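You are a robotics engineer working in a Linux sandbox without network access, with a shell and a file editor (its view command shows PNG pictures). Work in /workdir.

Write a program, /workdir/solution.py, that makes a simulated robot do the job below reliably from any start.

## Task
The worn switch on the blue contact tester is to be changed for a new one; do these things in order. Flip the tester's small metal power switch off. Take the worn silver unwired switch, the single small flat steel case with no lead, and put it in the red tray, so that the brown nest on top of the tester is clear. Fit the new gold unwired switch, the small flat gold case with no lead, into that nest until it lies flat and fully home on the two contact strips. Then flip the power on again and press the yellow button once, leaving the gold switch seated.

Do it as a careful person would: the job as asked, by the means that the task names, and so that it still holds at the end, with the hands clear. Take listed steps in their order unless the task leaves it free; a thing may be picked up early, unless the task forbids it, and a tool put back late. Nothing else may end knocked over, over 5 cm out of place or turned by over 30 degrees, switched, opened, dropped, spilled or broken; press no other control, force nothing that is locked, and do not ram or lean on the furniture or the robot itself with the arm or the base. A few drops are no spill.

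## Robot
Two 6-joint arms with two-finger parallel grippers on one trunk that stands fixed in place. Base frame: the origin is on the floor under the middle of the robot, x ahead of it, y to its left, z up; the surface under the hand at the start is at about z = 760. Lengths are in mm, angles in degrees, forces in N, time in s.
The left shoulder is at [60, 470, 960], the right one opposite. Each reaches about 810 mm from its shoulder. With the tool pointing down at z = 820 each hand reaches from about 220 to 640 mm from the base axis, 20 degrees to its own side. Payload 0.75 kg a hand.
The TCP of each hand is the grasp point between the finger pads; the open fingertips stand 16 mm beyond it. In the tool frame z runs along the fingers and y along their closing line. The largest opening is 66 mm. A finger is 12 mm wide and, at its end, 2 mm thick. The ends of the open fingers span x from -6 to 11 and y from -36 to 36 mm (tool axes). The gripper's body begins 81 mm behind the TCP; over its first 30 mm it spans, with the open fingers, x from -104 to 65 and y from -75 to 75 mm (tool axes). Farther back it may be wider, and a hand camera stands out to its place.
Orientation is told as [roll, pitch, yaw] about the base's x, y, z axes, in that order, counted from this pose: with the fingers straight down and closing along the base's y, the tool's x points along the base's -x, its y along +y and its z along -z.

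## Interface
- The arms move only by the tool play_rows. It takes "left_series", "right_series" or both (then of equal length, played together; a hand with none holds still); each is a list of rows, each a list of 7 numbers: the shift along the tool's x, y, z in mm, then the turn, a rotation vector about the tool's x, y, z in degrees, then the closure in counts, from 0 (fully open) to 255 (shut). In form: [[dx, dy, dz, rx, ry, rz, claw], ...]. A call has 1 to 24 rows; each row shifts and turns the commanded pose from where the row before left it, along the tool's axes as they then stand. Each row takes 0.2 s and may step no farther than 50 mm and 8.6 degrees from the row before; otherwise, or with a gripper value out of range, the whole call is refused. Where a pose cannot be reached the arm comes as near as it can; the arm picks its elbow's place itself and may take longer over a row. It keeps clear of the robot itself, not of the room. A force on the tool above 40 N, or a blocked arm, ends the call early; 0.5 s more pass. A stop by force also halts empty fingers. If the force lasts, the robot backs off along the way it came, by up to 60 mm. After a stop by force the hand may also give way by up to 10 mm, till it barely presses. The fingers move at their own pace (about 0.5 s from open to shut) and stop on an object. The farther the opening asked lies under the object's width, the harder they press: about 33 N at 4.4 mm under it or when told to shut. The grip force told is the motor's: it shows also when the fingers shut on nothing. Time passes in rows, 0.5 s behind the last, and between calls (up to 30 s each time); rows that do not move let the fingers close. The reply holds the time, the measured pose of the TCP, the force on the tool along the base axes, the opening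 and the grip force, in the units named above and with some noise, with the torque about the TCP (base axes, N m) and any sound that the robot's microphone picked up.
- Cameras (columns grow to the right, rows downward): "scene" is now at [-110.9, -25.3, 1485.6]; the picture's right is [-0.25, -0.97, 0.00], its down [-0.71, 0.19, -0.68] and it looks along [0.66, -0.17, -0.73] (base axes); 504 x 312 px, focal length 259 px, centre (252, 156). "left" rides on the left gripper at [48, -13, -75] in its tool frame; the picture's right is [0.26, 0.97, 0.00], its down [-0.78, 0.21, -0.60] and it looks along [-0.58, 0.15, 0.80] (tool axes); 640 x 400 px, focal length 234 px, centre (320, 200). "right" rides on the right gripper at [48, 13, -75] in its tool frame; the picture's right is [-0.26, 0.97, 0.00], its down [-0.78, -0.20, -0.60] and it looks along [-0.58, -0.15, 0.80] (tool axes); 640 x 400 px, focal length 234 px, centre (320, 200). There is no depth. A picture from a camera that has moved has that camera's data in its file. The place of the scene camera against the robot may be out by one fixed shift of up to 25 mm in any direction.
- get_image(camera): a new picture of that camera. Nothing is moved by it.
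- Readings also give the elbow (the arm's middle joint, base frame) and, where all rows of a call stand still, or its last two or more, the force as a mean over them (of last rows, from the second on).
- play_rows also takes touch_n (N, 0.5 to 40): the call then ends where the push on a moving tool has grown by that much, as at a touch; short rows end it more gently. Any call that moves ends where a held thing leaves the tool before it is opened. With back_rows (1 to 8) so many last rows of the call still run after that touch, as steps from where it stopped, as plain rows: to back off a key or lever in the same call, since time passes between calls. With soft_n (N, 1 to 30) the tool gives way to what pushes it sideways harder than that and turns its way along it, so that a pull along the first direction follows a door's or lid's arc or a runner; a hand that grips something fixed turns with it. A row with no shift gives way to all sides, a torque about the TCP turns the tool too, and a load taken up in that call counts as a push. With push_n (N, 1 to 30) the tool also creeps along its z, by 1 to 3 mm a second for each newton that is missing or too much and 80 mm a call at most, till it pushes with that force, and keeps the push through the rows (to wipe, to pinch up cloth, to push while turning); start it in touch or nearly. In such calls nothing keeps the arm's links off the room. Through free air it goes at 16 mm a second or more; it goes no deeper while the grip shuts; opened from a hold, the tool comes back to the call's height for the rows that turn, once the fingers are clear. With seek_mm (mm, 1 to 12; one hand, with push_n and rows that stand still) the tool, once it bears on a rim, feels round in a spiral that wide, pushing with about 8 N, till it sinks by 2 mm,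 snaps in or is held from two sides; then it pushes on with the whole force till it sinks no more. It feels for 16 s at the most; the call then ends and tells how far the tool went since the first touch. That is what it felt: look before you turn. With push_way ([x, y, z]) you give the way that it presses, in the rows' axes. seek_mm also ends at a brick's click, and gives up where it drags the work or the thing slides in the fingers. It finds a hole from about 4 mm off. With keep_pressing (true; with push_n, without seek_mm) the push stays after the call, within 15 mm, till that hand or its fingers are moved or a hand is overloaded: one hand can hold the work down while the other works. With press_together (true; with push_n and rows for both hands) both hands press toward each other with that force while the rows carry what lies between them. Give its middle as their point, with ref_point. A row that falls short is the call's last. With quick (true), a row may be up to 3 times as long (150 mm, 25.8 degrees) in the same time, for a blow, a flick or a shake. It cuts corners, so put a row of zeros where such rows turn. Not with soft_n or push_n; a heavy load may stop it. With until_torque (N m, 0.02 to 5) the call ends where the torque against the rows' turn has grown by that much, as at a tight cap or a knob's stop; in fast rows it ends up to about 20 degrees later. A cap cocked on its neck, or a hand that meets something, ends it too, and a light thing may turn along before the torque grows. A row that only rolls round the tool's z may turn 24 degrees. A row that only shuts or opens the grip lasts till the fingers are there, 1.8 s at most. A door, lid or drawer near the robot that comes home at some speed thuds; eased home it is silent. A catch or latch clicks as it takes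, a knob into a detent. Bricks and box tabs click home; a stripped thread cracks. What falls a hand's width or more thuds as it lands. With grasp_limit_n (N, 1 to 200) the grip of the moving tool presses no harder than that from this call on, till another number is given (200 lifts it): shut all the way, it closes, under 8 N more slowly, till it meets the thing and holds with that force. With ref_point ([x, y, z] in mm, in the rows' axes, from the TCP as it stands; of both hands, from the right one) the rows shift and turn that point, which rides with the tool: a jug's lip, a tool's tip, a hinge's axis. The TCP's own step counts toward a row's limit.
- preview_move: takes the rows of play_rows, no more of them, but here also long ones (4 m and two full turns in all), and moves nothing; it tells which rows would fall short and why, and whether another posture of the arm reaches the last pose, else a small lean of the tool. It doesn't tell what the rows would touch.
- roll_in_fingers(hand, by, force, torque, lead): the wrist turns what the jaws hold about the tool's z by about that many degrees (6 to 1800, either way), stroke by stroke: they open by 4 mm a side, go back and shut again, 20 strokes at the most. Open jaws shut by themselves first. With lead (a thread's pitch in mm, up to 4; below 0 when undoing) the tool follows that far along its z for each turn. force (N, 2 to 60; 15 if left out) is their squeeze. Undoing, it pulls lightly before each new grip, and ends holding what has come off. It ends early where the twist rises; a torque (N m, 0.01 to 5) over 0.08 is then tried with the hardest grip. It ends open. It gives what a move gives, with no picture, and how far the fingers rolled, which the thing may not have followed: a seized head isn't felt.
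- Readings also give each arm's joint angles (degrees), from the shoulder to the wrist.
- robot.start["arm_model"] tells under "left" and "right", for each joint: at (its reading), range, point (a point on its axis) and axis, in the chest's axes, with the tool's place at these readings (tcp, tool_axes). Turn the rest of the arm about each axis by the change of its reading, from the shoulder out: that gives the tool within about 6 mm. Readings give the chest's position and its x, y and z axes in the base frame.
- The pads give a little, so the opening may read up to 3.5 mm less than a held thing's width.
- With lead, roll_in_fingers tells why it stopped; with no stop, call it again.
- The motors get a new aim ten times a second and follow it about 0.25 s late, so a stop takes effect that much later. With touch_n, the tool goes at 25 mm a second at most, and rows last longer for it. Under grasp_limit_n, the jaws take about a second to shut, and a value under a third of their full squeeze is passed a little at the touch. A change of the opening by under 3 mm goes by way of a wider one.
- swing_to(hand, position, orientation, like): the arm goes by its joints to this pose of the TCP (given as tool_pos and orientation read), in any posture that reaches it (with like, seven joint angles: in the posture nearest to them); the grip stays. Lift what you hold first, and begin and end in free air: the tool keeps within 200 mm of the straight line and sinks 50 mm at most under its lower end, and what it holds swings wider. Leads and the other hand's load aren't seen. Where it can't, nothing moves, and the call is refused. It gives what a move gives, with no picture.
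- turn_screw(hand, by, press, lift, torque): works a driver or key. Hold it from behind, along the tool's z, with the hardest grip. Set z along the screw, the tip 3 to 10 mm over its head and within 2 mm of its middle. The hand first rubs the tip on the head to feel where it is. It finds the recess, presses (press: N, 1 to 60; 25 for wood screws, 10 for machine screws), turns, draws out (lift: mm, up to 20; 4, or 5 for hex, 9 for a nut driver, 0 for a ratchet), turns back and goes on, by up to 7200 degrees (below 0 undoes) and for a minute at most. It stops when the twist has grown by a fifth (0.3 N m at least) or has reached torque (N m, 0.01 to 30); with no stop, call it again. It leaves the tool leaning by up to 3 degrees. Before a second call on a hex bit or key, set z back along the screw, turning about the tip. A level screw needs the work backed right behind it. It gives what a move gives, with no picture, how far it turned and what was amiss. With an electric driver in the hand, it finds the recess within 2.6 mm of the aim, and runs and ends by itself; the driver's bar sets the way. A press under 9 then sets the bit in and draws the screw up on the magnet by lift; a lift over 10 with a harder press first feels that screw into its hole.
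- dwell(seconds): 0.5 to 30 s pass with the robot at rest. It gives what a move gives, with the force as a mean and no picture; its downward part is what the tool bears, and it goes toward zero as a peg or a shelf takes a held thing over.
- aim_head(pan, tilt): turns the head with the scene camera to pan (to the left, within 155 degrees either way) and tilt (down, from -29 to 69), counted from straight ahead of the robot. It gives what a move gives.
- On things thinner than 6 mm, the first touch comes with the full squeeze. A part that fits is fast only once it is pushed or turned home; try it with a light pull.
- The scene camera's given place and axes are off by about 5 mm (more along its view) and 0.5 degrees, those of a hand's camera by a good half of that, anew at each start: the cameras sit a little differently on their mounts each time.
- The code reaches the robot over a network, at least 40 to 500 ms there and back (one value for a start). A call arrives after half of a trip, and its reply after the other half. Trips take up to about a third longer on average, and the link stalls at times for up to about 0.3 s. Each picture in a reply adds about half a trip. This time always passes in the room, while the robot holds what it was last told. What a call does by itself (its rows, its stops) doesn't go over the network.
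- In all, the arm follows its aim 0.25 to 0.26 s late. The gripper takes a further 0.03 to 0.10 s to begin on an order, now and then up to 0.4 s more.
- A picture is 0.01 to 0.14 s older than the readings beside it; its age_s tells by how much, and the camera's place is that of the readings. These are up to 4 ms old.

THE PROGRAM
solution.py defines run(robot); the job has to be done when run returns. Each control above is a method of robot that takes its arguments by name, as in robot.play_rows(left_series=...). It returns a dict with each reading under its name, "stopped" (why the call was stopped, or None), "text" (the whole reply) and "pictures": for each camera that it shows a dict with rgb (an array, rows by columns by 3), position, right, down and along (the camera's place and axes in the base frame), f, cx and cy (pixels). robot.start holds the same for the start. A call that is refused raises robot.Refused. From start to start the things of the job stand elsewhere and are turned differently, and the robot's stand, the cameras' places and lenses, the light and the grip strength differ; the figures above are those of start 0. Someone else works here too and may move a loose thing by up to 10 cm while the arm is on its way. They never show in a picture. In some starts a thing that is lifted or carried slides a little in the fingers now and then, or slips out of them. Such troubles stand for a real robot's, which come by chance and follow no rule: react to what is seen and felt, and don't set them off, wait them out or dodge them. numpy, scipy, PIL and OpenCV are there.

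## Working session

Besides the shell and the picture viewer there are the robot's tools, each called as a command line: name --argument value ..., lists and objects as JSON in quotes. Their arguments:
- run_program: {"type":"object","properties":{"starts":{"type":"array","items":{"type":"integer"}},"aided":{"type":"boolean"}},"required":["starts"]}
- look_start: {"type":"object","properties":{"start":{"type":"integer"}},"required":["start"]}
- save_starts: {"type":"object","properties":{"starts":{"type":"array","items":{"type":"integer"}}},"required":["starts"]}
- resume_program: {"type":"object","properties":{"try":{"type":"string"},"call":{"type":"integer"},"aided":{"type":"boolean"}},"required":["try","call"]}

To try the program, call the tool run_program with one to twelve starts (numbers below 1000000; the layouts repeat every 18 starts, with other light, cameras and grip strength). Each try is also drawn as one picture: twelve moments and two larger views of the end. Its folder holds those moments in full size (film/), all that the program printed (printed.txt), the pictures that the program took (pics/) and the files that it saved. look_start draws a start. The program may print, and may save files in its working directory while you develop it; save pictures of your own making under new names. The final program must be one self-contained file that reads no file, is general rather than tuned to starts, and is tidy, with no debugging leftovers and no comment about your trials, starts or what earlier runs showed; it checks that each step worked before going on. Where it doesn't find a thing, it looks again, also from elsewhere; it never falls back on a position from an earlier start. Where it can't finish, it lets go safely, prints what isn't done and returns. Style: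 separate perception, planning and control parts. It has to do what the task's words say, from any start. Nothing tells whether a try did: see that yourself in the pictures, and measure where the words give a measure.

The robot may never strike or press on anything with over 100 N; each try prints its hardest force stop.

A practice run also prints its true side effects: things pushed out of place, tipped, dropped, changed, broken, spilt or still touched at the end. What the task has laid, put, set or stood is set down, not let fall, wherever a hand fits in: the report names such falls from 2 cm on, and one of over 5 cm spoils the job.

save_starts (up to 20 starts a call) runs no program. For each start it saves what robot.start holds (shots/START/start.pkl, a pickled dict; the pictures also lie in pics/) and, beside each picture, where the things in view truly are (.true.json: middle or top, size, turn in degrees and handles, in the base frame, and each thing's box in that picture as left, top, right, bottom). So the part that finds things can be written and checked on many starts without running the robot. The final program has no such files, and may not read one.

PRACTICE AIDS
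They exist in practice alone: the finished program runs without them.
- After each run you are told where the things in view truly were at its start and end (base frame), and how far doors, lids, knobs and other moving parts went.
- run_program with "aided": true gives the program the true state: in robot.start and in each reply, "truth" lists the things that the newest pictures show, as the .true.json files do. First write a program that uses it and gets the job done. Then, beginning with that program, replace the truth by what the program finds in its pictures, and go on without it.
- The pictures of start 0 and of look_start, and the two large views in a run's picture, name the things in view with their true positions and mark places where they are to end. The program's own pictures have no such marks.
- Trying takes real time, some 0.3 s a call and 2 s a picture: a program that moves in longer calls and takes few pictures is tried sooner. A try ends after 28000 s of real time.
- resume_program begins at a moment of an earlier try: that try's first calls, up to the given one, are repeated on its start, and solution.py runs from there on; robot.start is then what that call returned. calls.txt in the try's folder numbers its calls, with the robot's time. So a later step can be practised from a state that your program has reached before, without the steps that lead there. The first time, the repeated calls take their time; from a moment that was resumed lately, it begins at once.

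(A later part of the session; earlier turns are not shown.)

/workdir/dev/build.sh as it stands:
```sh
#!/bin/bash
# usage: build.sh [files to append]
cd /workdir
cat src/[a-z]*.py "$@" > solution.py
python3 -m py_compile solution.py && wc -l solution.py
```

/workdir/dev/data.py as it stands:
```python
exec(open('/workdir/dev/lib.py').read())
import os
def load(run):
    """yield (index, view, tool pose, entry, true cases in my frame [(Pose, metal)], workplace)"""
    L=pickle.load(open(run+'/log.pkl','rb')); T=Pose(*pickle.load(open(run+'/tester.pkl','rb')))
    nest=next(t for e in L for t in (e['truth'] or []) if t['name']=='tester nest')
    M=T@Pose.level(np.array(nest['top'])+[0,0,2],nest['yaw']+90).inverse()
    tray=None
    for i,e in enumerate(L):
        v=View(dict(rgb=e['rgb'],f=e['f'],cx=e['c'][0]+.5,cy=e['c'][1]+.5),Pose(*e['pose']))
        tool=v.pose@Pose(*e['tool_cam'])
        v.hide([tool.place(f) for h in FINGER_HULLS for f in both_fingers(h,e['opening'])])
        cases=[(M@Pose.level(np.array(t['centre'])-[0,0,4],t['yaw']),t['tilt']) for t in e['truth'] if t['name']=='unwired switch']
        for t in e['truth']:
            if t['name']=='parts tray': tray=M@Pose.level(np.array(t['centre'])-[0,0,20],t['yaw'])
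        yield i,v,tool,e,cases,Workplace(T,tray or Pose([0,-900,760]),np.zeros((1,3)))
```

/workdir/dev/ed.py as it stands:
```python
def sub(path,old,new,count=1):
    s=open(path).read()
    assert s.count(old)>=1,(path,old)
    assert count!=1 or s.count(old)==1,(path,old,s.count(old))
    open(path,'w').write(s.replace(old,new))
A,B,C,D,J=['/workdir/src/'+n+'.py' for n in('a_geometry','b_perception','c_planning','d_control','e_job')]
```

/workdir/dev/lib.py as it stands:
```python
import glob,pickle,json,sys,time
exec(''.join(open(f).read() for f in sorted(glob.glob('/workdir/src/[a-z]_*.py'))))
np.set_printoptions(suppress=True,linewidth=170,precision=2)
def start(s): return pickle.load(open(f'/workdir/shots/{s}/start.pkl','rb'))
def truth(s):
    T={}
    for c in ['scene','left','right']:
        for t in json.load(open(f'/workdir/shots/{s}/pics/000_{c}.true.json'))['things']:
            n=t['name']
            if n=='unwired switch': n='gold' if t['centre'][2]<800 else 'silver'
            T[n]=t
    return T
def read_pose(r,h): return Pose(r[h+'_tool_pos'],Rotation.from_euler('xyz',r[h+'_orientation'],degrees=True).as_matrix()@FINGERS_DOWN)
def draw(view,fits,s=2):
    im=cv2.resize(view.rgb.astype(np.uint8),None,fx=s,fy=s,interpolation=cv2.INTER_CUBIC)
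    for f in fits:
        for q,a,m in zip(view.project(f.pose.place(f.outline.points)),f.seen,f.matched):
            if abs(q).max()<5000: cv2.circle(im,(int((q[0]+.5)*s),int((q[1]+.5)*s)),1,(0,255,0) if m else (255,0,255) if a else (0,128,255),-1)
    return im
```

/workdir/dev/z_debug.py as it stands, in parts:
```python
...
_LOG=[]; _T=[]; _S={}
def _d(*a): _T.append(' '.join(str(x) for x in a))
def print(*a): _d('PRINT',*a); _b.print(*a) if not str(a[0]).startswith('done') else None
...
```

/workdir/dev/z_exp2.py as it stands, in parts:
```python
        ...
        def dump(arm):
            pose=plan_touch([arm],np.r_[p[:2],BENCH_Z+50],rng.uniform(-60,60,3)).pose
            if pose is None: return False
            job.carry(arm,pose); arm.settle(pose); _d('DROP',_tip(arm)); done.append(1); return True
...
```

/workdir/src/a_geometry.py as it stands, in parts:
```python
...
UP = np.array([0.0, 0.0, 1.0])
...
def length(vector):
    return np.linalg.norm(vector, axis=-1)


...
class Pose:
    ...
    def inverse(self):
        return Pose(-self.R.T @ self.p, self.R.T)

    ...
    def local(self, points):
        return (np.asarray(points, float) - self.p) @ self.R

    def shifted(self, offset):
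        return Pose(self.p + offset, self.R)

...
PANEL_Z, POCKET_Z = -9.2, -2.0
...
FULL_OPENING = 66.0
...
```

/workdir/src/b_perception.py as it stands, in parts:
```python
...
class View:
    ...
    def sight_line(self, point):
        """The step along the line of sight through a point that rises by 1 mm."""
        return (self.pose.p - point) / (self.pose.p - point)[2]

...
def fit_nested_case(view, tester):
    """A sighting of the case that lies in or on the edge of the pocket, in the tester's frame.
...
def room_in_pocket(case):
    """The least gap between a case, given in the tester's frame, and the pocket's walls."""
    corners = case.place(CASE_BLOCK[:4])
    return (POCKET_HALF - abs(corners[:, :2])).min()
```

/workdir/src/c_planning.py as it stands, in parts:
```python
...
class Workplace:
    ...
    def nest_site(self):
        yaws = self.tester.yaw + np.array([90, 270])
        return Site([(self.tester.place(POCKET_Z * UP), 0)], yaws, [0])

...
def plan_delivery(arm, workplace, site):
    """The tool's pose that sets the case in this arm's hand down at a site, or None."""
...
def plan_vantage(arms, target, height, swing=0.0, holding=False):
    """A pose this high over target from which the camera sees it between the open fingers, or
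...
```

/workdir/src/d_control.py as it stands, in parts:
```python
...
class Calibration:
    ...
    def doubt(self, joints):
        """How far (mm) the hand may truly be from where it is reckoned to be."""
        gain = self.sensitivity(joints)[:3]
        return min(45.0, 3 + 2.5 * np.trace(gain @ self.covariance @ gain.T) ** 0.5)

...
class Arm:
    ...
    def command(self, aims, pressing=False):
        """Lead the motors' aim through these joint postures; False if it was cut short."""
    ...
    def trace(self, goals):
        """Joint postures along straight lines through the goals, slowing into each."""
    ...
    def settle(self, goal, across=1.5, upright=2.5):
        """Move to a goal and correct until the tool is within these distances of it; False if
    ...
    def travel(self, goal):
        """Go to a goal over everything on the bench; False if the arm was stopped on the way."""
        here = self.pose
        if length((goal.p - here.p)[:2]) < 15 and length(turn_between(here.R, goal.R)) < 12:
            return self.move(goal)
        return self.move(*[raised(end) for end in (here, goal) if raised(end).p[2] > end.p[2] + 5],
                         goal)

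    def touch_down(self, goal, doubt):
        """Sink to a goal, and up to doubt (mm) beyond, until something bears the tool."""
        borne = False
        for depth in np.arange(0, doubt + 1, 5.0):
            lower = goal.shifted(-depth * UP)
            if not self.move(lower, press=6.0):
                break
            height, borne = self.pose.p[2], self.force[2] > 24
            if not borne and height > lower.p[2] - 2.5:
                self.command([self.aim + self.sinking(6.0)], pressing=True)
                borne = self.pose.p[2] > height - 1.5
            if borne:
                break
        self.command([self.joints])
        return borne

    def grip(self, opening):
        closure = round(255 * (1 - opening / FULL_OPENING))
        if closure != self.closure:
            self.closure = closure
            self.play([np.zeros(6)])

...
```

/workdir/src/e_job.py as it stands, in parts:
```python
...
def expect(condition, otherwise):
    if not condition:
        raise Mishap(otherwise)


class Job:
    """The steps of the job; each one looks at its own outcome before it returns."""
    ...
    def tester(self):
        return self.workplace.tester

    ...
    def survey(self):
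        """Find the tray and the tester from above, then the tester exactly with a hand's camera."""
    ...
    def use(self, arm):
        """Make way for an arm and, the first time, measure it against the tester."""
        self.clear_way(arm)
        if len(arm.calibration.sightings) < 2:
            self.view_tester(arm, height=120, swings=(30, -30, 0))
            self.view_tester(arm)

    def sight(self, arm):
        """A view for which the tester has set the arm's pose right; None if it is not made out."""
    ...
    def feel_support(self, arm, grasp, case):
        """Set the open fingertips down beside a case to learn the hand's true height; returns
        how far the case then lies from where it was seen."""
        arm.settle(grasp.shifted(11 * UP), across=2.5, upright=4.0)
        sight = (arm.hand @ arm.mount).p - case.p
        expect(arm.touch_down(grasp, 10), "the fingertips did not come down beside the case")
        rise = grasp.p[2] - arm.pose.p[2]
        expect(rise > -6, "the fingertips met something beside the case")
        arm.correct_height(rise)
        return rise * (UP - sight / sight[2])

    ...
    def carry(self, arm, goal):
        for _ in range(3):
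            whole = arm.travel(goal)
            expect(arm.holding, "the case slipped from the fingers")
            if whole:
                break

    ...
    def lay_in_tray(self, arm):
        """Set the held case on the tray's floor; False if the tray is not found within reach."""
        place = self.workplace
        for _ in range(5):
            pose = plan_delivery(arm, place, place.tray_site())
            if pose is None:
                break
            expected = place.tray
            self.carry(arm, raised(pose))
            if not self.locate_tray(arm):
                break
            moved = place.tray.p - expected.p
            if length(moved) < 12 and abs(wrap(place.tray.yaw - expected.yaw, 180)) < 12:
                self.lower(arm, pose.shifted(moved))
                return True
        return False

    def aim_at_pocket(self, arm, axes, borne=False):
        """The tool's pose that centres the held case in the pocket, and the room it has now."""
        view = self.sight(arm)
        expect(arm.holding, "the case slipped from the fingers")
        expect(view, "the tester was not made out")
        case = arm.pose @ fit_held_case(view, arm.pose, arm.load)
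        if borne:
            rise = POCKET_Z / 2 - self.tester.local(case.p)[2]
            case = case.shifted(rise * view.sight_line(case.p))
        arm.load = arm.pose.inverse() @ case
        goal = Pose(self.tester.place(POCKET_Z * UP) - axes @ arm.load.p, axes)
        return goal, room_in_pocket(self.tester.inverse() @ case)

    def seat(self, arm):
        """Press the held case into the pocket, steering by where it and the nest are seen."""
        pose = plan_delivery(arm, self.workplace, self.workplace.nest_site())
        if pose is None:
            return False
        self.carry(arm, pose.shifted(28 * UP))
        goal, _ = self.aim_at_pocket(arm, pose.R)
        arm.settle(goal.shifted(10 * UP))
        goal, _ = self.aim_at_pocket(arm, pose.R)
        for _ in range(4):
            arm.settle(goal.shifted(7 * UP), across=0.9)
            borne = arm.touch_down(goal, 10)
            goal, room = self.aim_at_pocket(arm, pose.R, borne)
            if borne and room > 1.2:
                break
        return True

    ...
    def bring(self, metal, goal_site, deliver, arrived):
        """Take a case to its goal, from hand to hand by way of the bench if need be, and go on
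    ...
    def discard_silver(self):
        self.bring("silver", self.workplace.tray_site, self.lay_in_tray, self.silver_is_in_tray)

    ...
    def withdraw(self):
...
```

View /workdir/dev/a.png

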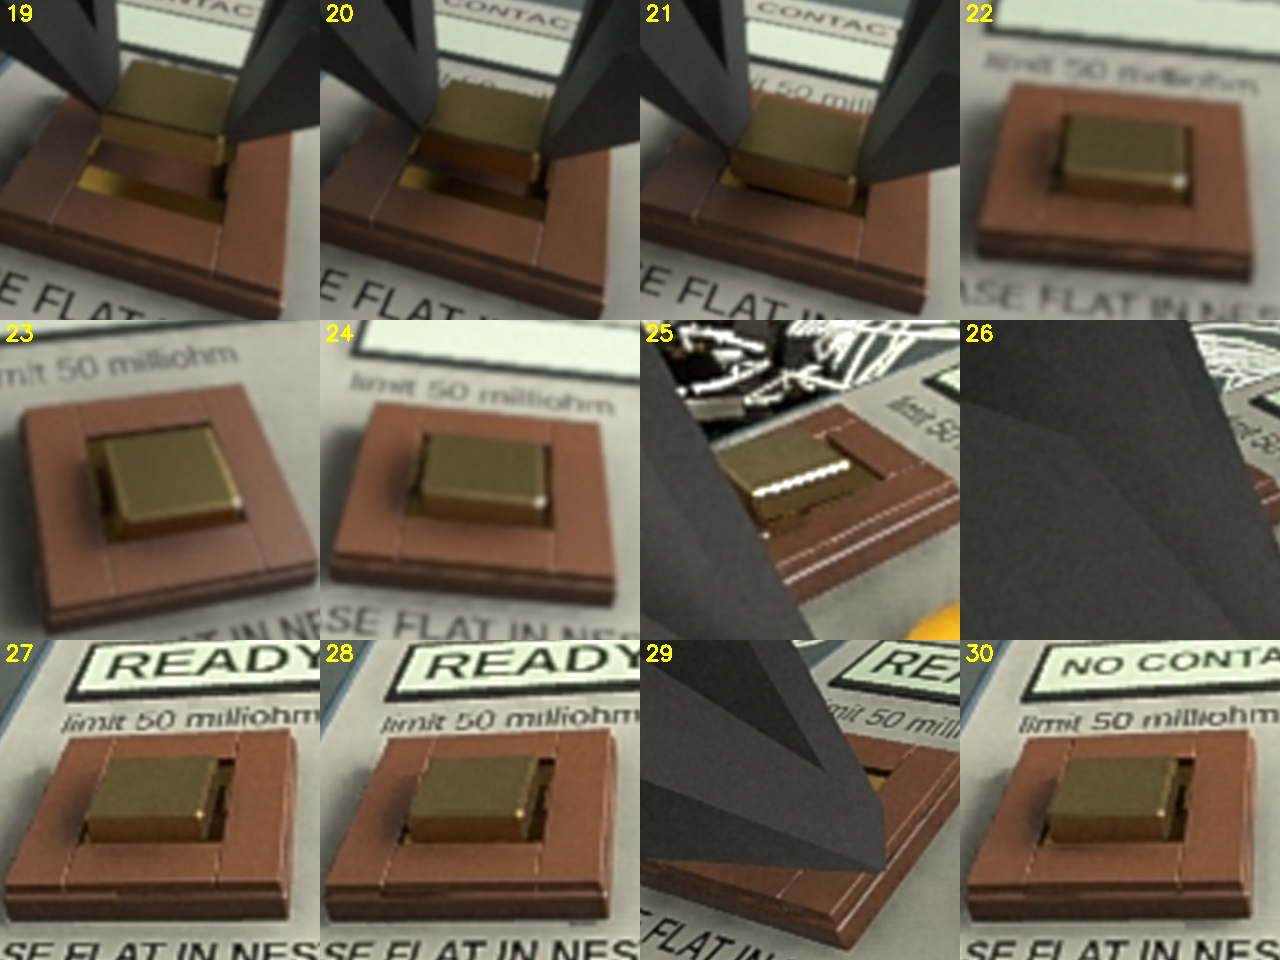

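```bash
cd /workdir; cat > dev/t44.py <<'E'
import glob,re,sys,numpy as np
np.set_printoptions(precision=1,suppress=True,linewidth=200)
def vec(s): return np.array([float(x) for x in s.split()])
for f in sorted(sum((glob.glob(f'runs/{p}_start*/trace.txt') for p in sys.argv[1:]),[])):
    L=open(f).read().split('\n'); on=False; tip=None; out=[]
    for l in L:
        if l.startswith('SEAT'): on=True; out=[]; pressed=None
        m=re.search(r'tip\[(.*?)\] h(\S+) l(\S+)',l)
        if m: prev,tip,lean=tip,vec(m[1]),m[3]
        if not on:
            if l.startswith('  seated'): print('      seated',re.sub(r'\s+',' ',l[9:]))
            continue
        if l.startswith('  touch'): pressed=tip; ok=l.split()[1][0]
        if l.startswith('  held') and pressed is not None:
            v=re.findall(r'\[(.*?)\]',l)
            out.append(f'{ok} d{tip-pressed} z{vec(v[1])[2]} est{vec(v[3])}'+(f' true{vec(v[4])}' if len(v)>4 else '')); pressed=None
        if l.startswith('  grip') and out:
            print(f[5:-10],'l'+lean,re.sub(r'\s+',' ',' | '.join(out)),'rel',re.sub(r'\s+',' ',str(tip-prev))); on=False
E
python3 dev/t44.py 018 019 020 027 028
```

```text
018_start10 l8 T d[-0.9 0.9 0.6] z20.2 est[-0.8 0.9 -2.8] true[-3. 1. -1. 1.] | T d[ 0.3 -0.1 -0.3] z17.9 est[ 0.4 -0.5 -1.5] true[ 0. 0. -2. 0.] rel [ 0. -0.2 0.3]
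      seated [-0.8 -0.7 -0.8] y90.3 t0.0 q 1.97 room 2.2 gold TRUE[ 0. 0. -2. 0.]
018_start12 l8 T d[-0.1 -0.6 0.7] z21.0 est[-0.7 -1. -1.5] true[-2. 0. -2. 1.] rel [ 0.2 -0.1 0. ]
      seated [-1.8 -1.4 -0.8] y89.1 t0.0 q 2.13 room 1.1 gold TRUE[-1. 0. -2. 0.]
018_start13 l1 T d[ 0.6 -0.6 -1.7] z19.1 est[ 1.8 -0.7 -3.4] true[ 0. 1. -2. 0.] rel [-1.8 -3.9 0.3]
      seated [-0.4 -1. -0.8] y89.6 t0.0 q 1.89 room 1.9 gold TRUE[ 0. 0. -2. 0.]
018_start14 l8 T d[ 0.3 -0.2 0. ] z20.3 est[ 0.8 0.8 -3.2] true[-1. 1. -2. 0.] rel [0.1 0.4 0.4]
      seated [-1.3 0.1 -0.8] y89.8 t0.0 q 1.90 room 1.6 gold TRUE[-1. 1. -2. 0.]
018_start7 l8 T d[ 0.5 -0.3 0.4] z19.7 est[ 0.8 -0.4 -1.6] true[ 0. 1. -2. 0.] rel [ 0. -0.3 -1.7]
      seated [-0.2 -0.4 -0.8] y89.9 t0.0 q 2.00 room 2.6 gold TRUE[ 0. 1. -2. 0.]
019_start11 l16 T d[-0.2 -0.2 -1. ] z21.3 est[ 0.7 -0.7 -3.6] true[-2. 0. -2. 0.] rel [ 0. -0.5 0. ]
      seated [-2.4 -0.8 -0.8] y90.9 t0.0 q 2.08 room 0.4 gold TRUE[-2. -1. -2. 0.]
019_start14 l9 T d[ 0. -0.2 0. ] z19.8 est[ 0.9 0.3 -2.1] true[ 0. 1. -2. 0.] rel [ 0.7 0. -0.4]
      seated [-0.4 -0.1 -0.8] y90.7 t0.0 q 1.92 room 2.4 gold TRUE[ 0. 1. -2. 0.]
019_start15 l25 T d[-0.3 0. 0.4] z21.6 est[ 0.4 -0.4 -1.8] true[ 0. 0. -2. 1.] rel [ 0.5 -0.4 -0.2]
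      seated [-1.6 0.3 -0.8] y89.9 t0.0 q 2.08 room 1.4 gold TRUE[-1. 1. -2. 0.]
019_start16 l16 T d[ 1.1 -0.5 -0.3] z21.6 est[ 1.1 -0.2 -3.3] true[ 1. 1. -2. 0.] | T d[-0.5 0.7 0.4] z19.4 est[ 0. 0. -1.2] true[ 0. 0. -2. 0.] rel [ 0.7 -1.4 0.7]
      seated [-1.2 -0.8 -0.8] y90.2 t0.0 q 1.87 room 1.8 gold TRUE[ 1. 0. -2. 0.]
020_start16 l15 T d[-0.1 -0.2 0.3] z20.5 est[-0.7 -0.5 -2.4] true[-2. 0. -2. 0.] | T d[-0.1 -0.5 0.2] z18.9 est[ 1.2 -0. -1. ] true[ 1. 0. -1. 0.] rel [0.4 0.5 0.8]
      seated [-0.2 -0.4 -0.8] y90.3 t0.0 q 1.92 room 2.5 gold TRUE[ 1. 0. -2. 0.]
020_start17 l32 T d[0.4 0. 0.4] z21.2 est[-0.4 -1.2 -1.6] true[ 2. -2. -1. 1.] rel [ 0. 0.1 -0.3]
      seated [-0.5 -1.5 -0.8] y89.6 t0.0 q 1.65 room 1.4 gold TRUE[ 2. -1. -2. 0.]
020_start20 l16 T d[ 0.5 -0.7 1.6] z21.9 est[ 0.4 -4.2 1. ] true[ 0. -2. 0. 0.] | T d[-0.8 -0.6 0.2] z24.3 est[-1.4 -4.2 0.2] true[-2. 3. 0. 0.] | T d[ 0.2 -0.7 -0.2] z26.3 est[-0.6 2.9 -2.7] true[-1. 8. 0. 1.] | T d[-0.5 0.8 -0.3] z25.1 est[ 0.6 4.1 -2.6] true[0. 6. 0. 2.] rel [ 0. 0.5 -0.8]
      seated [ 0.7 5.3 -0.8] y85.6 t0.0 q 1.88 room -3.0 gold TRUE[ 0. 5. -1. 5.]
      seated [ 1. 4.9 -0.8] y87.0 t0.0 q 2.04 room -2.4 gold TRUE[ 0. 5. -1. 5.]
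020_start20 l8 T d[-0.1 0.1 -1.1] z19.0 est[ 0.4 0.6 -2.6] true[-1. 1. -2. 0.] rel [ 0.6 -0.1 0.8]
      seated [-1.5 0.1 -0.8] y89.0 t0.0 q 1.87 room 1.3 gold TRUE[ 0. 1. -2. 0.]
020_start22 l2 T d[ 1. -0.2 0.1] z19.9 est[-1.4 1.1 -3. ] true[ 0. 1. -2. 0.] | T d[ 0.2 -0.7 2. ] z18.0 est[ 3. -0.4 -0.1] true[ 3. 0. -1. 0.] | T d[ 0.3 0.2 -0.1] z19.0 est[-0.1 0.1 -2.1] true[-1. 1. -2. 1.] rel [ 0.5 -0.1 0.4]
      seated [-1.1 -0.1 -0.8] y89.4 t0.0 q 2.08 room 1.8 gold TRUE[ 0. 1. -2. 0.]
020_start26 l32 T d[0. 0. 0.1] z23.4 est[ 1. -0.6 -2. ] true[ 1. 1. -2. 1.] rel [ 0.5 -0.5 0.3]
      seated [-0.9 1.1 -0.8] y89.3 t0.0 q 1.87 room 1.8 gold TRUE[ 1. 1. -2. 0.]
027_start19 l24 T d[ 0.3 -0.2 0. ] z20.5 est[ 0.7 -1.6 -1.3] rel [ 0.4 -0.3 0.3]
      seated [-2. -0.8 -0.8] y90.0 t0.0 q 1.92 room 1.0 gold 
027_start21 l1 T d[ 0.3 -0.6 -0.5] z20.4 est[ 0.2 0.1 -3.7] rel [-0.8 0.4 0.4]
      seated [-1.8 0.6 -0.8] y89.9 t0.0 q 2.01 room 1.2 gold 
027_start23 l1 T d[ 0. -0.4 0.1] z19.9 est[-0.1 0. -1.1] rel [-0.3 0.3 -0.1]
      seated [-0.2 0.2 -0.8] y89.9 t0.0 q 1.88 room 2.7 gold 
027_start24 l25 T d[-0.2 0.2 0. ] z21.2 est[ 0.6 0.9 -0.5] rel [-1.4 0.2 -1.2]
      seated [-1.6 -0.1 -0.8] y90.1 t0.0 q 2.11 room 1.4 gold 
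027_start25 l1 T d[ 0.1 -0.1 -0.2] z19.1 est[ 0.1 0.4 -2.4] rel [0.2 0. 0.3]
      seated [-1.8 -1.2 -0.8] y90.1 t0.0 q 2.05 room 1.2 gold 
027_start27 l8 T d[0. 0.1 0. ] z20.8 est[-0.5 0.8 -3.4] | T d[ 0. -0.1 0.1] z18.9 est[ 0.6 -0.7 -1.8] rel [ 0.2 -0.2 -0.1]
      seated [-0.6 -0.8 -0.8] y88.9 t0.0 q 2.03 room 2.0 gold 
028_start28 l8 T d[-0.2 0.1 -0.1] z20.2 est[-0.5 0.4 -3. ] rel [ 0.1 -0.3 0.2]
      seated [-2.4 0.6 -0.8] y89.3 t0.0 q 2.04 room 0.5 gold 
028_start29 l16 T d[ 0.5 -0.5 0.2] z20.7 est[ 1.1 0.7 -2. ] rel [ 0. 0.2 -0.8]
      seated [-0.9 0.9 -0.8] y86.7 t0.0 q 1.97 room 1.4 gold 
028_start30 l8 T d[ 1.1 -0.7 -0.2] z19.7 est[ 3.1 -0.5 -2.1] | T d[0. 0.5 0.1] z18.5 est[ 0.2 -0.8 -1. ] rel [ 0. -0.7 -0.1]
      seated [-0.1 -1.3 -0.8] y89.7 t0.0 q 1.94 room 1.6 gold 
028_start31 l0 T d[ 0.1 -0.3 0.1] z19.8 est[ 0.3 -1.6 -2.6] | T d[ 0.2 -0.3 -0.2] z18.1 est[ 0.2 -0.7 -1.2] rel [0.6 1.5 0. ]
      seated [-0.1 -1.8 -0.8] y89.1 t0.0 q 1.90 room 1.1 gold 
028_start32 l8 T d[-0.1 0.1 0.2] z19.4 est[ 0.2 0.3 -2.4] rel [ 0.3 -0.1 -0.2]
      seated [-1.1 0.3 -0.8] y90.0 t0.0 q 1.60 room 1.9 gold 
028_start33 l24 T d[-0.1 -0.2 -0.7] z20.9 est[ 1. -0.8 -2.5] rel [-0.3 0.8 -0.1]
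      seated [-1.2 -0.4 -0.8] y89.8 t0.0 q 1.84 room 1.8 gold 
028_start34 l14 T d[-0.9 0.6 -0.1] z20.7 est[-1.5 2.1 -1.4] | T d[-0.7 0.9 1.3] z20.3 est[-1.7 0.4 -1.1] | T d[0. 0.1 1.2] z20.2 est[ 3. 0.4 -0.3] | T d[-0.2 1.8 0.8] z20.9 est[-1.2 2.2 -0.9] rel [ 0.3 -0.2 0.8]
      seated [-2.1 2. -0.8] y89.8 t0.0 q 2.17 room 0.8 gold 
028_start35 l24 T d[ 0. -0.8 0.3] z21.2 est[ 0.3 -0.7 -2. ] rel [-0.2 1.3 -0.8]
      seated [-1.9 -0.1 -0.8] y89.6 t0.0 q 2.15 room 1.1 gold 
028_start36 l16 T d[0.5 0. 0.2] z21.4 est[-0.4 -0.3 -2.7] | T d[-0.4 -0.2 0.1] z18.9 est[-0.3 -0.6 -0.3] rel [-0.8 0.7 -0.6]
      seated [ 2.3 -0.6 -0.8] y91.8 t0.0 q 1.81 room 0.3 gold 
      seated [ 2.5 0. -0.8] y90.1 t0.0 q 1.78 room 0.5 gold 
028_start37 l24 T d[ 0.6 -0.5 4.1] z20.7 est[ 1.2 -2. 4. ] | T d[-0.1 -0.5 1.5] z27.5 est[ 1.6 -1. -2.1] rel [ 0.8 -0.2 0.4]
      seated [-0.4 -0.8 -0.8] y88.2 t0.0 q 1.49 room 2.0 gold 
028_start38 l8 T d[ 0. -0.1 0. ] z21.6 est[ 0.7 -0.2 -3.7] rel [ 1.1 -0.5 -0.2]
      seated [-2.3 -0.7 -0.8] y90.0 t0.0 q 2.12 room 0.7 gold 
028_start39 l1 T d[-0.4 -1.6 -1.2] z20.0 est[-1.2 -2.4 -1.9] | T d[ 0.4 -0.7 0.2] z20.0 est[ 2.3 -0.1 -2.4] rel [ 0.2 0.6 -0.2]
      seated [ 1.1 -0.8 -0.8] y89.2 t0.0 q 1.99 room 1.8 gold 
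```

```bash
cd /workdir; cat > /tmp/e5.py <<'E'
exec(open('dev/ed.py').read())
sub(D,'''        """Sink to a goal, and up to doubt (mm) beyond, until something bears the tool."""
''','''        """Sink to a goal, and up to doubt (mm) beyond, until something bears the tool, then ease
        off; returns by how much the tool has risen again, or None if nothing bore it."""
''')
sub(D,'''        self.command([self.joints])
        return borne
''','''        lowest = self.pose.p[2]
        self.command([self.joints])
        return max(0.0, self.pose.p[2] - lowest) if borne else None
''')
sub(J,'''        expect(arm.touch_down(grasp, 10), "the fingertips did not come down beside the case")
        rise = grasp.p[2] - arm.pose.p[2]
''','''        rebound = arm.touch_down(grasp, 10)
        expect(rebound is not None, "the fingertips did not come down beside the case")
        rise = grasp.p[2] - arm.pose.p[2] + rebound
''')
sub(J,'''    def aim_at_pocket(self, arm, axes, borne=False):
        """The tool's pose that centres the held case in the pocket, and the room it has now."""
''','''    def aim_at_pocket(self, arm, axes, rebound=None):
        """The tool's pose that centres the held case in the pocket, and the room it has now.

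        After a touch-down the rebound tells the case's height, which one view leaves in doubt.
        """
''')
sub(J,'''        if borne:
            rise = POCKET_Z / 2 - self.tester.local(case.p)[2]
''','''        if rebound is not None:
            rise = POCKET_Z / 2 + rebound - self.tester.local(case.p)[2]
''')
sub(J,'''        for _ in range(4):
            arm.settle(goal.shifted(7 * UP), across=0.9)
            borne = arm.touch_down(goal, 10)
            goal, room = self.aim_at_pocket(arm, pose.R, borne)
            if borne and room > 1.2:
''','''        for _ in range(5):
            arm.settle(goal.shifted(7 * UP), across=0.9)
            rebound = arm.touch_down(goal, 10)
            goal, room = self.aim_at_pocket(arm, pose.R, rebound)
            if rebound is not None and rebound < 1.5 and room > 1.2:
''')
E
python3 /tmp/e5.py
cat > dev/z_exp4.py <<'E'


# ---- experiment: seat the gold case with deliberate offsets and view it from many places ----
def _run(robot):
    rng=np.random.default_rng(int(abs(robot.start['left_force'][0]*1000+robot.start['left_tool_pos'][0]*77)))
    job = Job(robot); job.survey(); W=job.workplace
    globals()['print']=lambda *a:_d('PRINT',*a)
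    job.discard_silver()
    offs=[(-4,0),(0,0),(4,0),(-3.5,2),(0,4),(3.5,-1.5),(0,-4),(-2,-2)]
    aim=job.aim_at_pocket
    for k,off in enumerate(offs):
        done=[]
        def seat(arm):
            pose = plan_delivery(arm, W, W.nest_site())
            if pose is None: return False
            o=W.tester.R@[*off,0]
            job.carry(arm, pose.shifted(28 * UP))
            goal, _ = aim(arm, pose.R)
            arm.settle(goal.shifted(10 * UP+o))
            goal, _ = aim(arm, pose.R)
            arm.settle(goal.shifted(7 * UP+o), across=0.9)
            arm.touch_down(goal.shifted(o), 10); done.append(arm); return True
        try: job.bring('gold',W.nest_site,seat,lambda a,c:bool(done))
        except Trouble as e: _b.print('TROUBLE',e); break
        for arm in (done[0],*[a for a in job.arms if a is not done[0]]):
            for swing,under in ((-50,0),(-50,1),(0,1),(0,0),(50,0),(50,1)) if arm is done[0] else ((0,1),):
                v=plan_vantage([arm],W.tester.p,45,swing,holding=under)
                if v.cost>150: continue
                job.use(arm); arm.travel(v.pose); arm.grip(FULL_OPENING)
                if job.sight(arm): _LOG[-1]['calls']=[('verify',k,swing,under,arm is done[0])]
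    job.withdraw()
E
dev/build.sh dev/z_debug.py dev/z_exp4.py
```

```text
1879 solution.py
```

run_program --starts '[37,33,21,36,17,26]' --aided true

```text
start 37: the simulator could not run this start; take another

start 33: the simulator could not run this start; take another

start 21: the program ran to its end; ended at 421 s after 359 calls; force stops 0; side effects: none; picture: runs/029_start21/film.png
truly, at the start (base frame, mm): unwired switch middle [500.0, 215.0, 836.0], turned -90.0 degrees; red parts tray top [320.0, -20.0, 763.0], turned -90.0 degrees; unwired switch middle [340.0, 200.0, 764.0], turned -90.0 degrees; tester nest top [500.0, 232.0, 830.0], turned -90.0 degrees; parts tray middle [320.0, -20.0, 780.0], turned -90.0 degrees; heat dial middle [514.0, -131.0, 845.0], turned to 0.0 degrees (shut 0.0, open 180.0); wired switch middle [314.0, 549.0, 843.0], turned -47.0 degrees; cooling fan switch middle [510.0, -186.0, 852.0], turned to -18.0 degrees (shut -18.0, open 18.0); white sleeve bunch middle [475.0, 558.0, 822.0], turned -87.0 degrees; switch bunch middle [473.0, 530.0, 789.0], turned -90.0 degrees; switch bunch middle [536.0, 482.0, 805.0], turned -90.0 degrees; wired switch middle [346.0, 644.0, 858.0], turned -72.0 degrees; switch bunch middle [463.0, 609.0, 821.0], turned -90.0 degrees; wired switch middle [327.0, 600.0, 805.0], turned -159.0 degrees; white sleeve bunch middle [540.0, 529.0, 828.0], turned -91.0 degrees; wired switch middle [401.0, 666.0, 858.0], turned -91.0 degrees
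truly, at the end (base frame, mm): unwired switch middle [319.0, -22.0, 768.0], turned -119.0 degrees; red parts tray top [320.0, -20.0, 763.0], turned -90.0 degrees; unwired switch middle [499.0, 229.0, 835.0], turned -91.0 degrees; tester nest top [500.0, 232.0, 830.0], turned -90.0 degrees; test button middle [497.0, 160.0, 827.0], slid to -0.0 (shut 0.0, open 4.0); wired switch middle [314.0, 549.0, 843.0], turned -47.0 degrees; white sleeve bunch middle [475.0, 558.0, 822.0], turned -87.0 degrees; wired switch middle [346.0, 644.0, 858.0], turned -72.0 degrees; switch bunch middle [473.0, 530.0, 789.0], turned -90.0 degrees; switch bunch middle [463.0, 609.0, 821.0], turned -90.0 degrees; switch bunch middle [536.0, 482.0, 805.0], turned -90.0 degrees; heat dial middle [514.0, -131.0, 845.0], turned to 0.0 degrees (shut 0.0, open 180.0); white sleeve bunch middle [540.0, 529.0, 828.0], turned -91.0 degrees; wired switch middle [401.0, 666.0, 858.0], turned -91.0 degrees; wired switch middle [328.0, 696.0, 870.0], turned -100.0 degrees; wired switch middle [386.0, 698.0, 857.0], turned -75.0 degrees
truly, parts that move: heat dial turns from 0 (shut) to 180 (open) degrees: 0 at the start, 0 to 0 on the way, 0 at the end; cooling fan switch turns from -18 (shut) to 18 (open) degrees: -18 at the start, -18 to -18 on the way, -18 at the end; tester power switch turns from -18 (shut) to 18 (open) degrees: 18 at the start, 18 to 18 on the way, 18 at the end; test button slides from 0 (shut) to 4 (open) mm: -0 at the start, -0 to -0 on the way, -0 at the end

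start 36: the program ran to its end; ended at 646 s after 401 calls; force stops 0; side effects: none; picture: runs/029_start36/film.png
truly, at the start (base frame, mm): unwired switch middle [500.0, 65.0, 836.0], turned -90.0 degrees; red parts tray top [320.0, -170.0, 763.0], turned -90.0 degrees; unwired switch middle [340.0, 50.0, 764.0], turned -90.0 degrees; tester nest top [500.0, 82.0, 830.0], turned -90.0 degrees; test button middle [497.0, 10.0, 827.0], slid to -0.0 (shut 0.0, open 4.0); parts tray middle [320.0, -170.0, 780.0], turned -90.0 degrees; heat dial middle [514.0, -281.0, 845.0], turned to 0.0 degrees (shut 0.0, open 180.0); cooling fan switch middle [510.0, -336.0, 852.0], turned to -18.0 degrees (shut -18.0, open 18.0); wired switch middle [314.0, 399.0, 843.0], turned -47.0 degrees; switch bunch middle [473.0, 380.0, 789.0], turned -90.0 degrees; switch bunch middle [536.0, 332.0, 805.0], turned -90.0 degrees; white sleeve bunch middle [475.0, 408.0, 822.0], turned -87.0 degrees; wired switch middle [327.0, 450.0, 805.0], turned -159.0 degrees; steel case middle [267.0, 431.0, 764.0], turned -110.0 degrees; wired switch middle [346.0, 494.0, 858.0], turned -72.0 degrees; switch bunch middle [463.0, 459.0, 821.0], turned -90.0 degrees
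truly, at the end (base frame, mm): tester power switch middle [501.0, -43.0, 839.0], turned to 18.0 degrees (shut -18.0, open 18.0); unwired switch middle [320.0, -143.0, 768.0], turned 177.0 degrees; red parts tray top [320.0, -171.0, 763.0], turned -90.0 degrees; unwired switch middle [499.0, 80.0, 834.0], turned -90.0 degrees; tester nest top [500.0, 82.0, 830.0], turned -90.0 degrees; test button middle [497.0, 10.0, 827.0], slid to -0.0 (shut 0.0, open 4.0); wired switch middle [314.0, 399.0, 843.0], turned -47.0 degrees; wired switch middle [346.0, 494.0, 858.0], turned -72.0 degrees; wired switch middle [328.0, 546.0, 870.0], turned -100.0 degrees; wired switch middle [331.0, 538.0, 862.0], turned -76.0 degrees; wired switch middle [401.0, 516.0, 858.0], turned -91.0 degrees; wired switch middle [386.0, 548.0, 857.0], turned -75.0 degrees; white sleeve bunch middle [475.0, 408.0, 822.0], turned -87.0 degrees; switch bunch middle [463.0, 459.0, 821.0], turned -90.0 degrees; steel case middle [267.0, 431.0, 764.0], turned -110.0 degrees; wired switch middle [310.0, 513.0, 789.0], turned -81.0 degrees
truly, parts that move: test button slides from 0 (shut) to 4 (open) mm: -0 at the start, -0 to -0 on the way, -0 at the end; heat dial turns from 0 (shut) to 180 (open) degrees: 0 at the start, 0 to 0 on the way, 0 at the end; cooling fan switch turns from -18 (shut) to 18 (open) degrees: -18 at the start, -18 to -18 on the way, -18 at the end; tester power switch turns from -18 (shut) to 18 (open) degrees: 18 at the start, 18 to 18 on the way, 18 at the end

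start 17: the program ran to its end; ended at 844 s after 457 calls; force stops 0; side effects: none; picture: runs/029_start17/film.png
truly, at the start (base frame, mm): tester power switch middle [501.0, -93.0, 839.0], turned to 18.0 degrees (shut -18.0, open 18.0); unwired switch middle [495.0, 33.0, 835.0], turned 8.0 degrees; red parts tray top [353.0, -190.0, 763.0], turned 159.0 degrees; unwired switch middle [354.0, 53.0, 764.0], turned -107.0 degrees; tester nest top [500.0, 32.0, 830.0], turned -90.0 degrees; wired switch middle [314.0, 349.0, 843.0], turned -47.0 degrees; parts tray middle [353.0, -190.0, 780.0], turned 159.0 degrees; white sleeve bunch middle [475.0, 358.0, 822.0], turned -87.0 degrees; switch bunch middle [473.0, 330.0, 789.0], turned -90.0 degrees; switch bunch middle [536.0, 282.0, 805.0], turned -90.0 degrees; switch bunch middle [464.0, 409.0, 821.0], turned -90.0 degrees; wired switch middle [327.0, 400.0, 805.0], turned -159.0 degrees; wired switch middle [346.0, 444.0, 858.0], turned -72.0 degrees; heat dial middle [514.0, -331.0, 845.0], turned to 0.0 degrees (shut 0.0, open 180.0); white sleeve bunch middle [540.0, 329.0, 828.0], turned -91.0 degrees; steel case middle [267.0, 381.0, 764.0], turned -110.0 degrees
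truly, at the end (base frame, mm): unwired switch middle [354.0, -188.0, 768.0], turned -60.0 degrees; red parts tray top [355.0, -188.0, 763.0], turned 159.0 degrees; unwired switch middle [500.0, 27.0, 835.0], turned -90.0 degrees; tester nest top [500.0, 32.0, 830.0], turned -90.0 degrees; test button middle [497.0, -40.0, 827.0], slid to -0.0 (shut 0.0, open 4.0); wired switch middle [314.0, 349.0, 843.0], turned -47.0 degrees; wired switch middle [346.0, 444.0, 858.0], turned -72.0 degrees; wired switch middle [328.0, 496.0, 870.0], turned -100.0 degrees; wired switch middle [401.0, 466.0, 858.0], turned -91.0 degrees; wired switch middle [386.0, 498.0, 857.0], turned -75.0 degrees; wired switch middle [310.0, 463.0, 789.0], turned -81.0 degrees; switch bunch middle [464.0, 409.0, 821.0], turned -90.0 degrees; white sleeve bunch middle [475.0, 358.0, 822.0], turned -87.0 degrees; steel case middle [267.0, 381.0, 764.0], turned -110.0 degrees; switch lead middle [464.0, 472.0, 845.0]; steel case middle [283.0, 463.0, 764.0], turned -106.0 degrees
truly, parts that move: tester power switch turns from -18 (shut) to 18 (open) degrees: 18 at the start, 18 to 18 on the way, 18 at the end; heat dial turns from 0 (shut) to 180 (open) degrees: 0 at the start, 0 to 0 on the way, 0 at the end; test button slides from 0 (shut) to 4 (open) mm: -0 at the start, -0 to -0 on the way, -0 at the end; cooling fan switch turns from -18 (shut) to 18 (open) degrees: -18 at the start, -18 to -18 on the way, -18 at the end

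start 26: the program ran to its end; ended at 702 s after 444 calls; force stops 0; side effects: none; picture: runs/029_start26/film.png
truly, at the start (base frame, mm): tester power switch middle [551.0, -43.0, 839.0], turned to 18.0 degrees (shut -18.0, open 18.0); unwired switch middle [554.0, 70.0, 836.0], turned -45.0 degrees; red parts tray top [418.0, -228.0, 763.0], turned 160.0 degrees; unwired switch middle [369.0, -80.0, 764.0], turned 137.0 degrees; tester nest top [550.0, 82.0, 830.0], turned -90.0 degrees; test button middle [547.0, 10.0, 827.0], slid to -0.0 (shut 0.0, open 4.0); parts tray middle [418.0, -228.0, 780.0], turned 160.0 degrees; heat dial middle [564.0, -281.0, 845.0], turned to 0.0 degrees (shut 0.0, open 180.0); cooling fan switch middle [560.0, -336.0, 852.0], turned to -18.0 degrees (shut -18.0, open 18.0); wired switch middle [364.0, 399.0, 843.0], turned -47.0 degrees
truly, at the end (base frame, mm): tester power switch middle [551.0, -43.0, 839.0], turned to 18.0 degrees (shut -18.0, open 18.0); unwired switch middle [421.0, -227.0, 768.0], turned -63.0 degrees; red parts tray top [418.0, -228.0, 763.0], turned 160.0 degrees; unwired switch middle [555.0, 74.0, 836.0], turned 88.0 degrees; tester nest top [550.0, 82.0, 830.0], turned -90.0 degrees; test button middle [547.0, 10.0, 827.0], slid to -0.0 (shut 0.0, open 4.0); wired switch middle [364.0, 399.0, 843.0], turned -47.0 degrees; wired switch middle [396.0, 494.0, 858.0], turned -72.0 degrees; wired switch middle [378.0, 546.0, 870.0], turned -100.0 degrees; wired switch middle [381.0, 538.0, 862.0], turned -76.0 degrees; wired switch middle [451.0, 516.0, 858.0], turned -91.0 degrees; steel case middle [317.0, 431.0, 764.0], turned -110.0 degrees; wired switch middle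 [436.0, 548.0, 857.0], turned -75.0 degrees; wired switch middle [360.0, 513.0, 789.0], turned -81.0 degrees; white sleeve bunch middle [525.0, 408.0, 822.0], turned -87.0 degrees; switch bunch middle [513.0, 459.0, 821.0], turned -90.0 degrees
truly, parts that move: tester power switch turns from -18 (shut) to 18 (open) degrees: 18 at the start, 18 to 18 on the way, 18 at the end; test button slides from 0 (shut) to 4 (open) mm: -0 at the start, -0 to -0 on the way, -0 at the end; heat dial turns from 0 (shut) to 180 (open) degrees: 0 at the start, 0 to 0 on the way, 0 at the end; cooling fan switch turns from -18 (shut) to 18 (open) degrees: -18 at the start, -18 to -18 on the way, -18 at the end
```

```bash
cd /workdir; ls runs/029_start37 runs/029_start33 2>&1 | head; df -h /workdir | tail -1; du -sh runs; cat > dev/nest_data.py <<'E'
exec(open('/workdir/dev/data.py').read())
import glob
def samples(pats):
    out={}
    for run in sorted(sum((glob.glob('runs/'+p+'_start*') for p in pats),[])):
        if not os.path.exists(run+'/log.pkl'): continue
        for i,v,tool,e,cases,W in load(run):
            if e['calls'] and e['calls'][0][0] is not None and isinstance(e['calls'][0][0],str):
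                _,k,swing,under,same=e['calls'][0]
                c,tilt=min(cases,key=lambda c:length(c[0].p-W.tester.p))
                out.setdefault((run[5:],k),dict(true=W.tester.inverse()@c,tilt=tilt,T=W.tester,views=[]))['views'].append(dict(v=v,i=i,swing=swing,under=under,same=same,tool=tool))
    return out
E
cat > dev/t45.py <<'E'
exec(open('/workdir/dev/nest_data.py').read())
S=samples(sys.argv[1:]); pickle.dump(len(S),open('/tmp/n.pkl','wb'))
rows=[]
for key,s in S.items():
    t=s['true']; line=f"{key[0][4:]}.{key[1]} T{t.p[0]:+.0f},{t.p[1]:+.0f} t{s['tilt']:.0f}"
    for w in s['views']:
        c=fit_nested_case(w['v'],s['T']); d=c.pose.p-t.p
        sl=w['v'].sight_line(s['T'].p); ang=np.degrees(np.arctan(length(sl[:2])))
        rows.append((w['under'],w['swing'],ang,d[0],d[1],c.quality,s['tilt'],room_in_pocket(c.pose)))
        line+=f" |{d[0]:+.1f},{d[1]:+.1f} q{c.quality:.1f}"
    print(line)
r=np.array(rows)
for u in (0,1):
  for sw in (-50,0,50):
    m=(r[:,0]==u)&(r[:,1]==sw)&(abs(r[:,3:5]).max(1)<20)
    if m.any(): print(u,sw,m.sum(),'angle',np.percentile(r[m,2],[0,50,100]).round(),'mean',r[m,3:5].mean(0),'sd',r[m,3:5].std(0),'max',abs(r[m,3:5]).max(0))
E
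python3 dev/t45.py 029
```

```text
runs/029_start33:
pics
printed.txt
solution.py

runs/029_start37:
pics
printed.txt
solution.py
/dev/vda        252G  5.7G   76G   7% /
4.2G	runs
start17.0 T-3,+0 t0 |+1.0,+1.0 q1.5 |+1.1,+1.8 q2.0 |+0.9,+1.6 q2.0 |-0.5,-0.2 q1.8 |-0.5,-0.2 q1.8 |+1.0,-1.0 q1.7 |-0.7,-0.5 q1.7
start17.1 T+0,+0 t0 |-1.7,-0.2 q1.5 |+0.1,-0.1 q1.6 |-0.1,-0.2 q1.6 |-1.7,-0.4 q1.9 |-1.8,-0.2 q1.9 |-0.1,-0.2 q1.6 |-1.9,-0.1 q1.9
start17.2 T+5,-2 t10 |+0.5,-0.2 q1.9 |+0.9,-0.4 q1.8 |+1.0,-0.6 q1.7 |+0.1,-0.1 q2.0 |-3.5,+0.2 q1.7 |+0.9,-0.6 q1.8 |+0.9,-0.7 q1.8
start17.3 T-5,+1 t10 |+1.8,+0.2 q1.7 |+2.8,-1.0 q1.8 |+1.4,+0.1 q1.7 |+1.0,-0.2 q1.9 |+1.2,-0.2 q2.0 |+1.3,+0.2 q1.7 |+1.2,+0.0 q1.3
start17.4 T+2,+3 t5 |+0.1,-0.1 q1.8 |+0.2,-0.2 q2.0 |-0.1,-0.5 q1.8 |-2.1,-0.5 q1.6 |-1.5,+0.1 q1.6 |+0.1,-0.8 q1.8 |-1.4,+0.6 q1.7
start17.5 T+3,-3 t0 |-2.2,-0.0 q1.5 |-0.2,-0.0 q1.8 |-1.9,-1.0 q1.4 |-2.3,-0.1 q1.6 |-2.3,-0.2 q1.7 |-1.9,-0.2 q1.5 |-2.8,-0.3 q1.7
start17.6 T+2,-5 t5 |+1.8,-1.7 q1.6 |+0.5,-1.6 q1.7 |-0.1,+0.6 q1.6 |+0.8,-0.0 q1.5 |-0.7,-0.1 q1.4 |-0.2,+0.5 q1.6 |+0.8,+1.1 q1.8
start17.7 T+0,-5 t5 |-0.4,+1.4 q1.6 |+0.3,-0.8 q1.7 |-0.1,+1.4 q1.7 |-1.3,+0.3 q1.6 |-1.6,+1.2 q1.6 |+0.3,+0.9 q1.6 |-0.4,+1.7 q1.6
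start21.0 T-3,+0 t0 |+0.6,+0.2 q2.1 |+0.3,+0.3 q2.3 |+0.4,-0.3 q2.0 |+0.6,-0.5 q2.2 |+0.3,-1.2 q1.9 |+0.6,-1.1 q2.0
start21.1 T-1,+0 t0 |+0.0,-0.4 q2.1 |+0.4,-0.3 q2.2 |+0.2,-1.1 q2.3 |-0.3,-1.1 q2.1 |+0.4,-0.3 q2.2 |+0.6,-2.0 q2.0
start21.2 T+5,-1 t10 |+0.4,-0.1 q2.2 |+0.4,+0.1 q2.0 |-0.0,+0.1 q2.0 |+0.0,+0.1 q2.1 |-0.8,-0.6 q1.7 |-0.1,+0.4 q1.7
start21.3 T-2,-1 t0 |-0.2,+0.4 q2.3 |-0.4,+0.3 q2.3 |-0.5,-0.1 q2.0 |-0.3,-0.2 q2.3 |-0.4,+0.6 q2.1 |-0.1,-1.6 q2.1
start21.4 T+0,+4 t5 |+0.8,-0.9 q2.0 |+0.8,-0.8 q2.0 |+0.7,-1.0 q2.0 |+0.7,-0.8 q2.0 |+0.6,-0.3 q1.9 |+0.8,-0.2 q2.2
start21.5 T+4,-2 t10 |+1.1,-0.4 q2.2 |+1.2,-0.2 q2.1 |+0.8,-0.4 q2.0 |+0.8,-0.2 q2.1 |+0.3,-0.7 q1.8 |+0.6,-0.8 q1.8
start21.6 T+0,-5 t5 |+0.3,+1.0 q2.1 |+0.3,+1.4 q1.9 |+0.2,-0.2 q2.3 |+0.3,-0.2 q2.2 |-0.2,+1.0 q1.6 |+0.5,+1.5 q1.9
start21.7 T-1,-3 t5 |+0.5,+0.4 q1.8 |+0.4,+0.5 q2.2 |+0.4,-0.8 q2.2 |+0.4,-0.8 q2.2 |+0.6,+1.8 q1.9 |+0.9,+0.9 q1.9
start26.0 T-3,-0 t0 |+0.5,+1.1 q1.9 |-0.6,+1.0 q2.1 |-1.0,+0.2 q1.9 |-1.1,-0.1 q1.9 |-1.2,-0.1 q2.0 |-0.0,+0.2 q2.1 |+2.4,-1.9 q1.5
start26.1 T+3,-2 t0 |-1.2,+0.6 q1.9 |+1.6,+0.4 q1.6 |-1.3,-0.2 q2.0 |+1.5,-0.5 q1.9 |-1.7,-0.6 q1.9 |-1.3,-0.2 q2.0 |-2.4,-1.3 q1.6
start26.2 T+3,-0 t0 |-1.1,+0.2 q1.9 |+1.1,+0.1 q1.7 |-1.3,-0.4 q2.0 |-1.8,-0.7 q2.0 |-1.7,-0.8 q2.0 |-1.2,-0.4 q2.1 |-2.9,-2.7 q1.6
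start26.3 T-4,+1 t10 |+1.3,+0.6 q1.9 |+0.3,+0.2 q2.0 |+0.8,-0.2 q2.4 |-0.1,-0.2 q2.1 |-0.2,-0.2 q1.9 |+0.8,-0.2 q2.3 |+0.6,+0.2 q1.5
start26.4 T+5,+3 t10 |+0.9,-0.1 q1.9 |-0.4,-0.6 q2.0 |+0.5,-0.4 q2.1 |-0.0,-0.7 q1.9 |+0.0,-0.7 q1.9 |+0.5,-0.5 q2.0 |-0.7,-1.9 q1.8
start26.5 T+4,-8 t0 |+1.8,+0.1 q1.4 |+2.1,+0.2 q1.6 |+1.4,+0.9 q2.1 |+0.8,+0.5 q2.0 |+0.8,+0.7 q2.0 |+1.1,+0.8 q2.2 |+2.8,+1.8 q1.5
start26.6 T+3,-6 t6 |+2.8,-0.0 q1.8 |+0.7,-0.3 q1.8 |+0.6,+0.4 q1.6 |+1.1,+0.6 q1.7 |+0.7,-0.2 q2.0 |-0.2,+0.4 q1.8 |-3.4,+1.5 q1.5
start26.7 T+5,-8 t0 |+0.9,+2.6 q1.6 |+1.4,+0.3 q1.6 |+0.8,+0.3 q2.0 |+0.5,+0.7 q1.9 |+0.6,+0.7 q2.0 |+0.6,+0.3 q2.1 |+1.6,+4.8 q1.7
start36.0 T-2,-1 t0 |+1.3,-0.8 q1.5 |+0.1,-0.8 q2.1 |-0.0,+1.2 q2.0 |+0.0,+1.3 q2.0 |-0.4,-1.8 q1.9 |-0.4,-1.6 q2.1 |-3.1,-1.9 q1.5
start36.1 T-2,+1 t0 |-0.6,-0.3 q1.8 |-0.2,-0.4 q2.1 |-0.6,-0.9 q1.7 |+0.1,-0.9 q2.0 |-1.1,-1.5 q1.6 |-0.7,-1.2 q1.8 |-1.2,-1.6 q1.3
start36.2 T+5,-0 t11 |+1.7,-0.0 q1.7 |+0.8,-0.1 q1.9 |-2.3,-0.6 q1.8 |-1.8,-0.7 q1.9 |-2.9,-1.0 q1.6 |-2.5,-0.3 q1.7 |+0.4,-0.3 q1.7
start36.3 T-2,+1 t0 |-0.7,-0.7 q1.9 |-0.3,-0.8 q2.2 |-0.9,-1.6 q1.7 |+0.0,-1.6 q1.8 |-1.4,-1.8 q1.7 |-0.6,-1.7 q1.7 |-3.5,-1.8 q1.4
start36.4 T+2,+3 t5 |+1.0,-0.6 q1.9 |+1.0,-0.5 q1.9 |+0.0,-0.1 q1.6 |+0.3,-0.4 q1.7 |+0.8,+0.4 q1.5 |+0.4,+0.5 q1.5 |-1.4,+0.7 q1.5
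start36.5 T+3,-3 t0 |-0.3,-0.2 q1.8 |+2.8,-0.3 q1.4 |-1.1,-0.7 q1.9 |-1.0,-0.7 q1.8 |-2.3,+1.5 q1.5 |-1.4,+1.5 q1.7 |-4.1,+0.6 q1.8
start36.6 T+2,-7 t6 |+0.4,+0.6 q1.8 |+0.5,+0.3 q1.9 |+0.3,-0.1 q1.5 |+0.1,-0.1 q1.7 |-0.9,+1.4 q1.3 |-0.1,+0.2 q1.5 |-1.5,+0.8 q1.7
start36.7 T-1,-2 t0 |-0.6,-0.4 q1.7 |-0.7,-0.5 q1.8 |-0.9,-0.8 q2.0 |-0.9,+1.4 q1.9 |-1.0,-1.1 q2.0 |-1.1,-1.0 q2.1 |-3.3,-0.9 q1.5
0 -50 32 angle [26. 40. 46.] mean [0.39 0.1 ] sd [1.09 0.77] max [2.81 2.62]
0 0 32 angle [26. 40. 46.] mean [-0.19 -0.21] sd [0.98 0.62] max [2.32 1.57]
0 50 32 angle [25. 45. 46.] mean [-0.68 -0.13] sd [1.16 0.91] max [3.5  1.81]
1 -50 32 angle [21. 35. 41.] mean [ 0.61 -0.09] sd [0.85 0.67] max [2.8  1.84]
1 0 56 angle [22. 41. 62.] mean [-0.46 -0.14] sd [1.51 1.18] max [4.1  4.79]
1 50 32 angle [21. 40. 42.] mean [-0.03 -0.22] sd [0.91 0.88] max [2.49 1.96]
```

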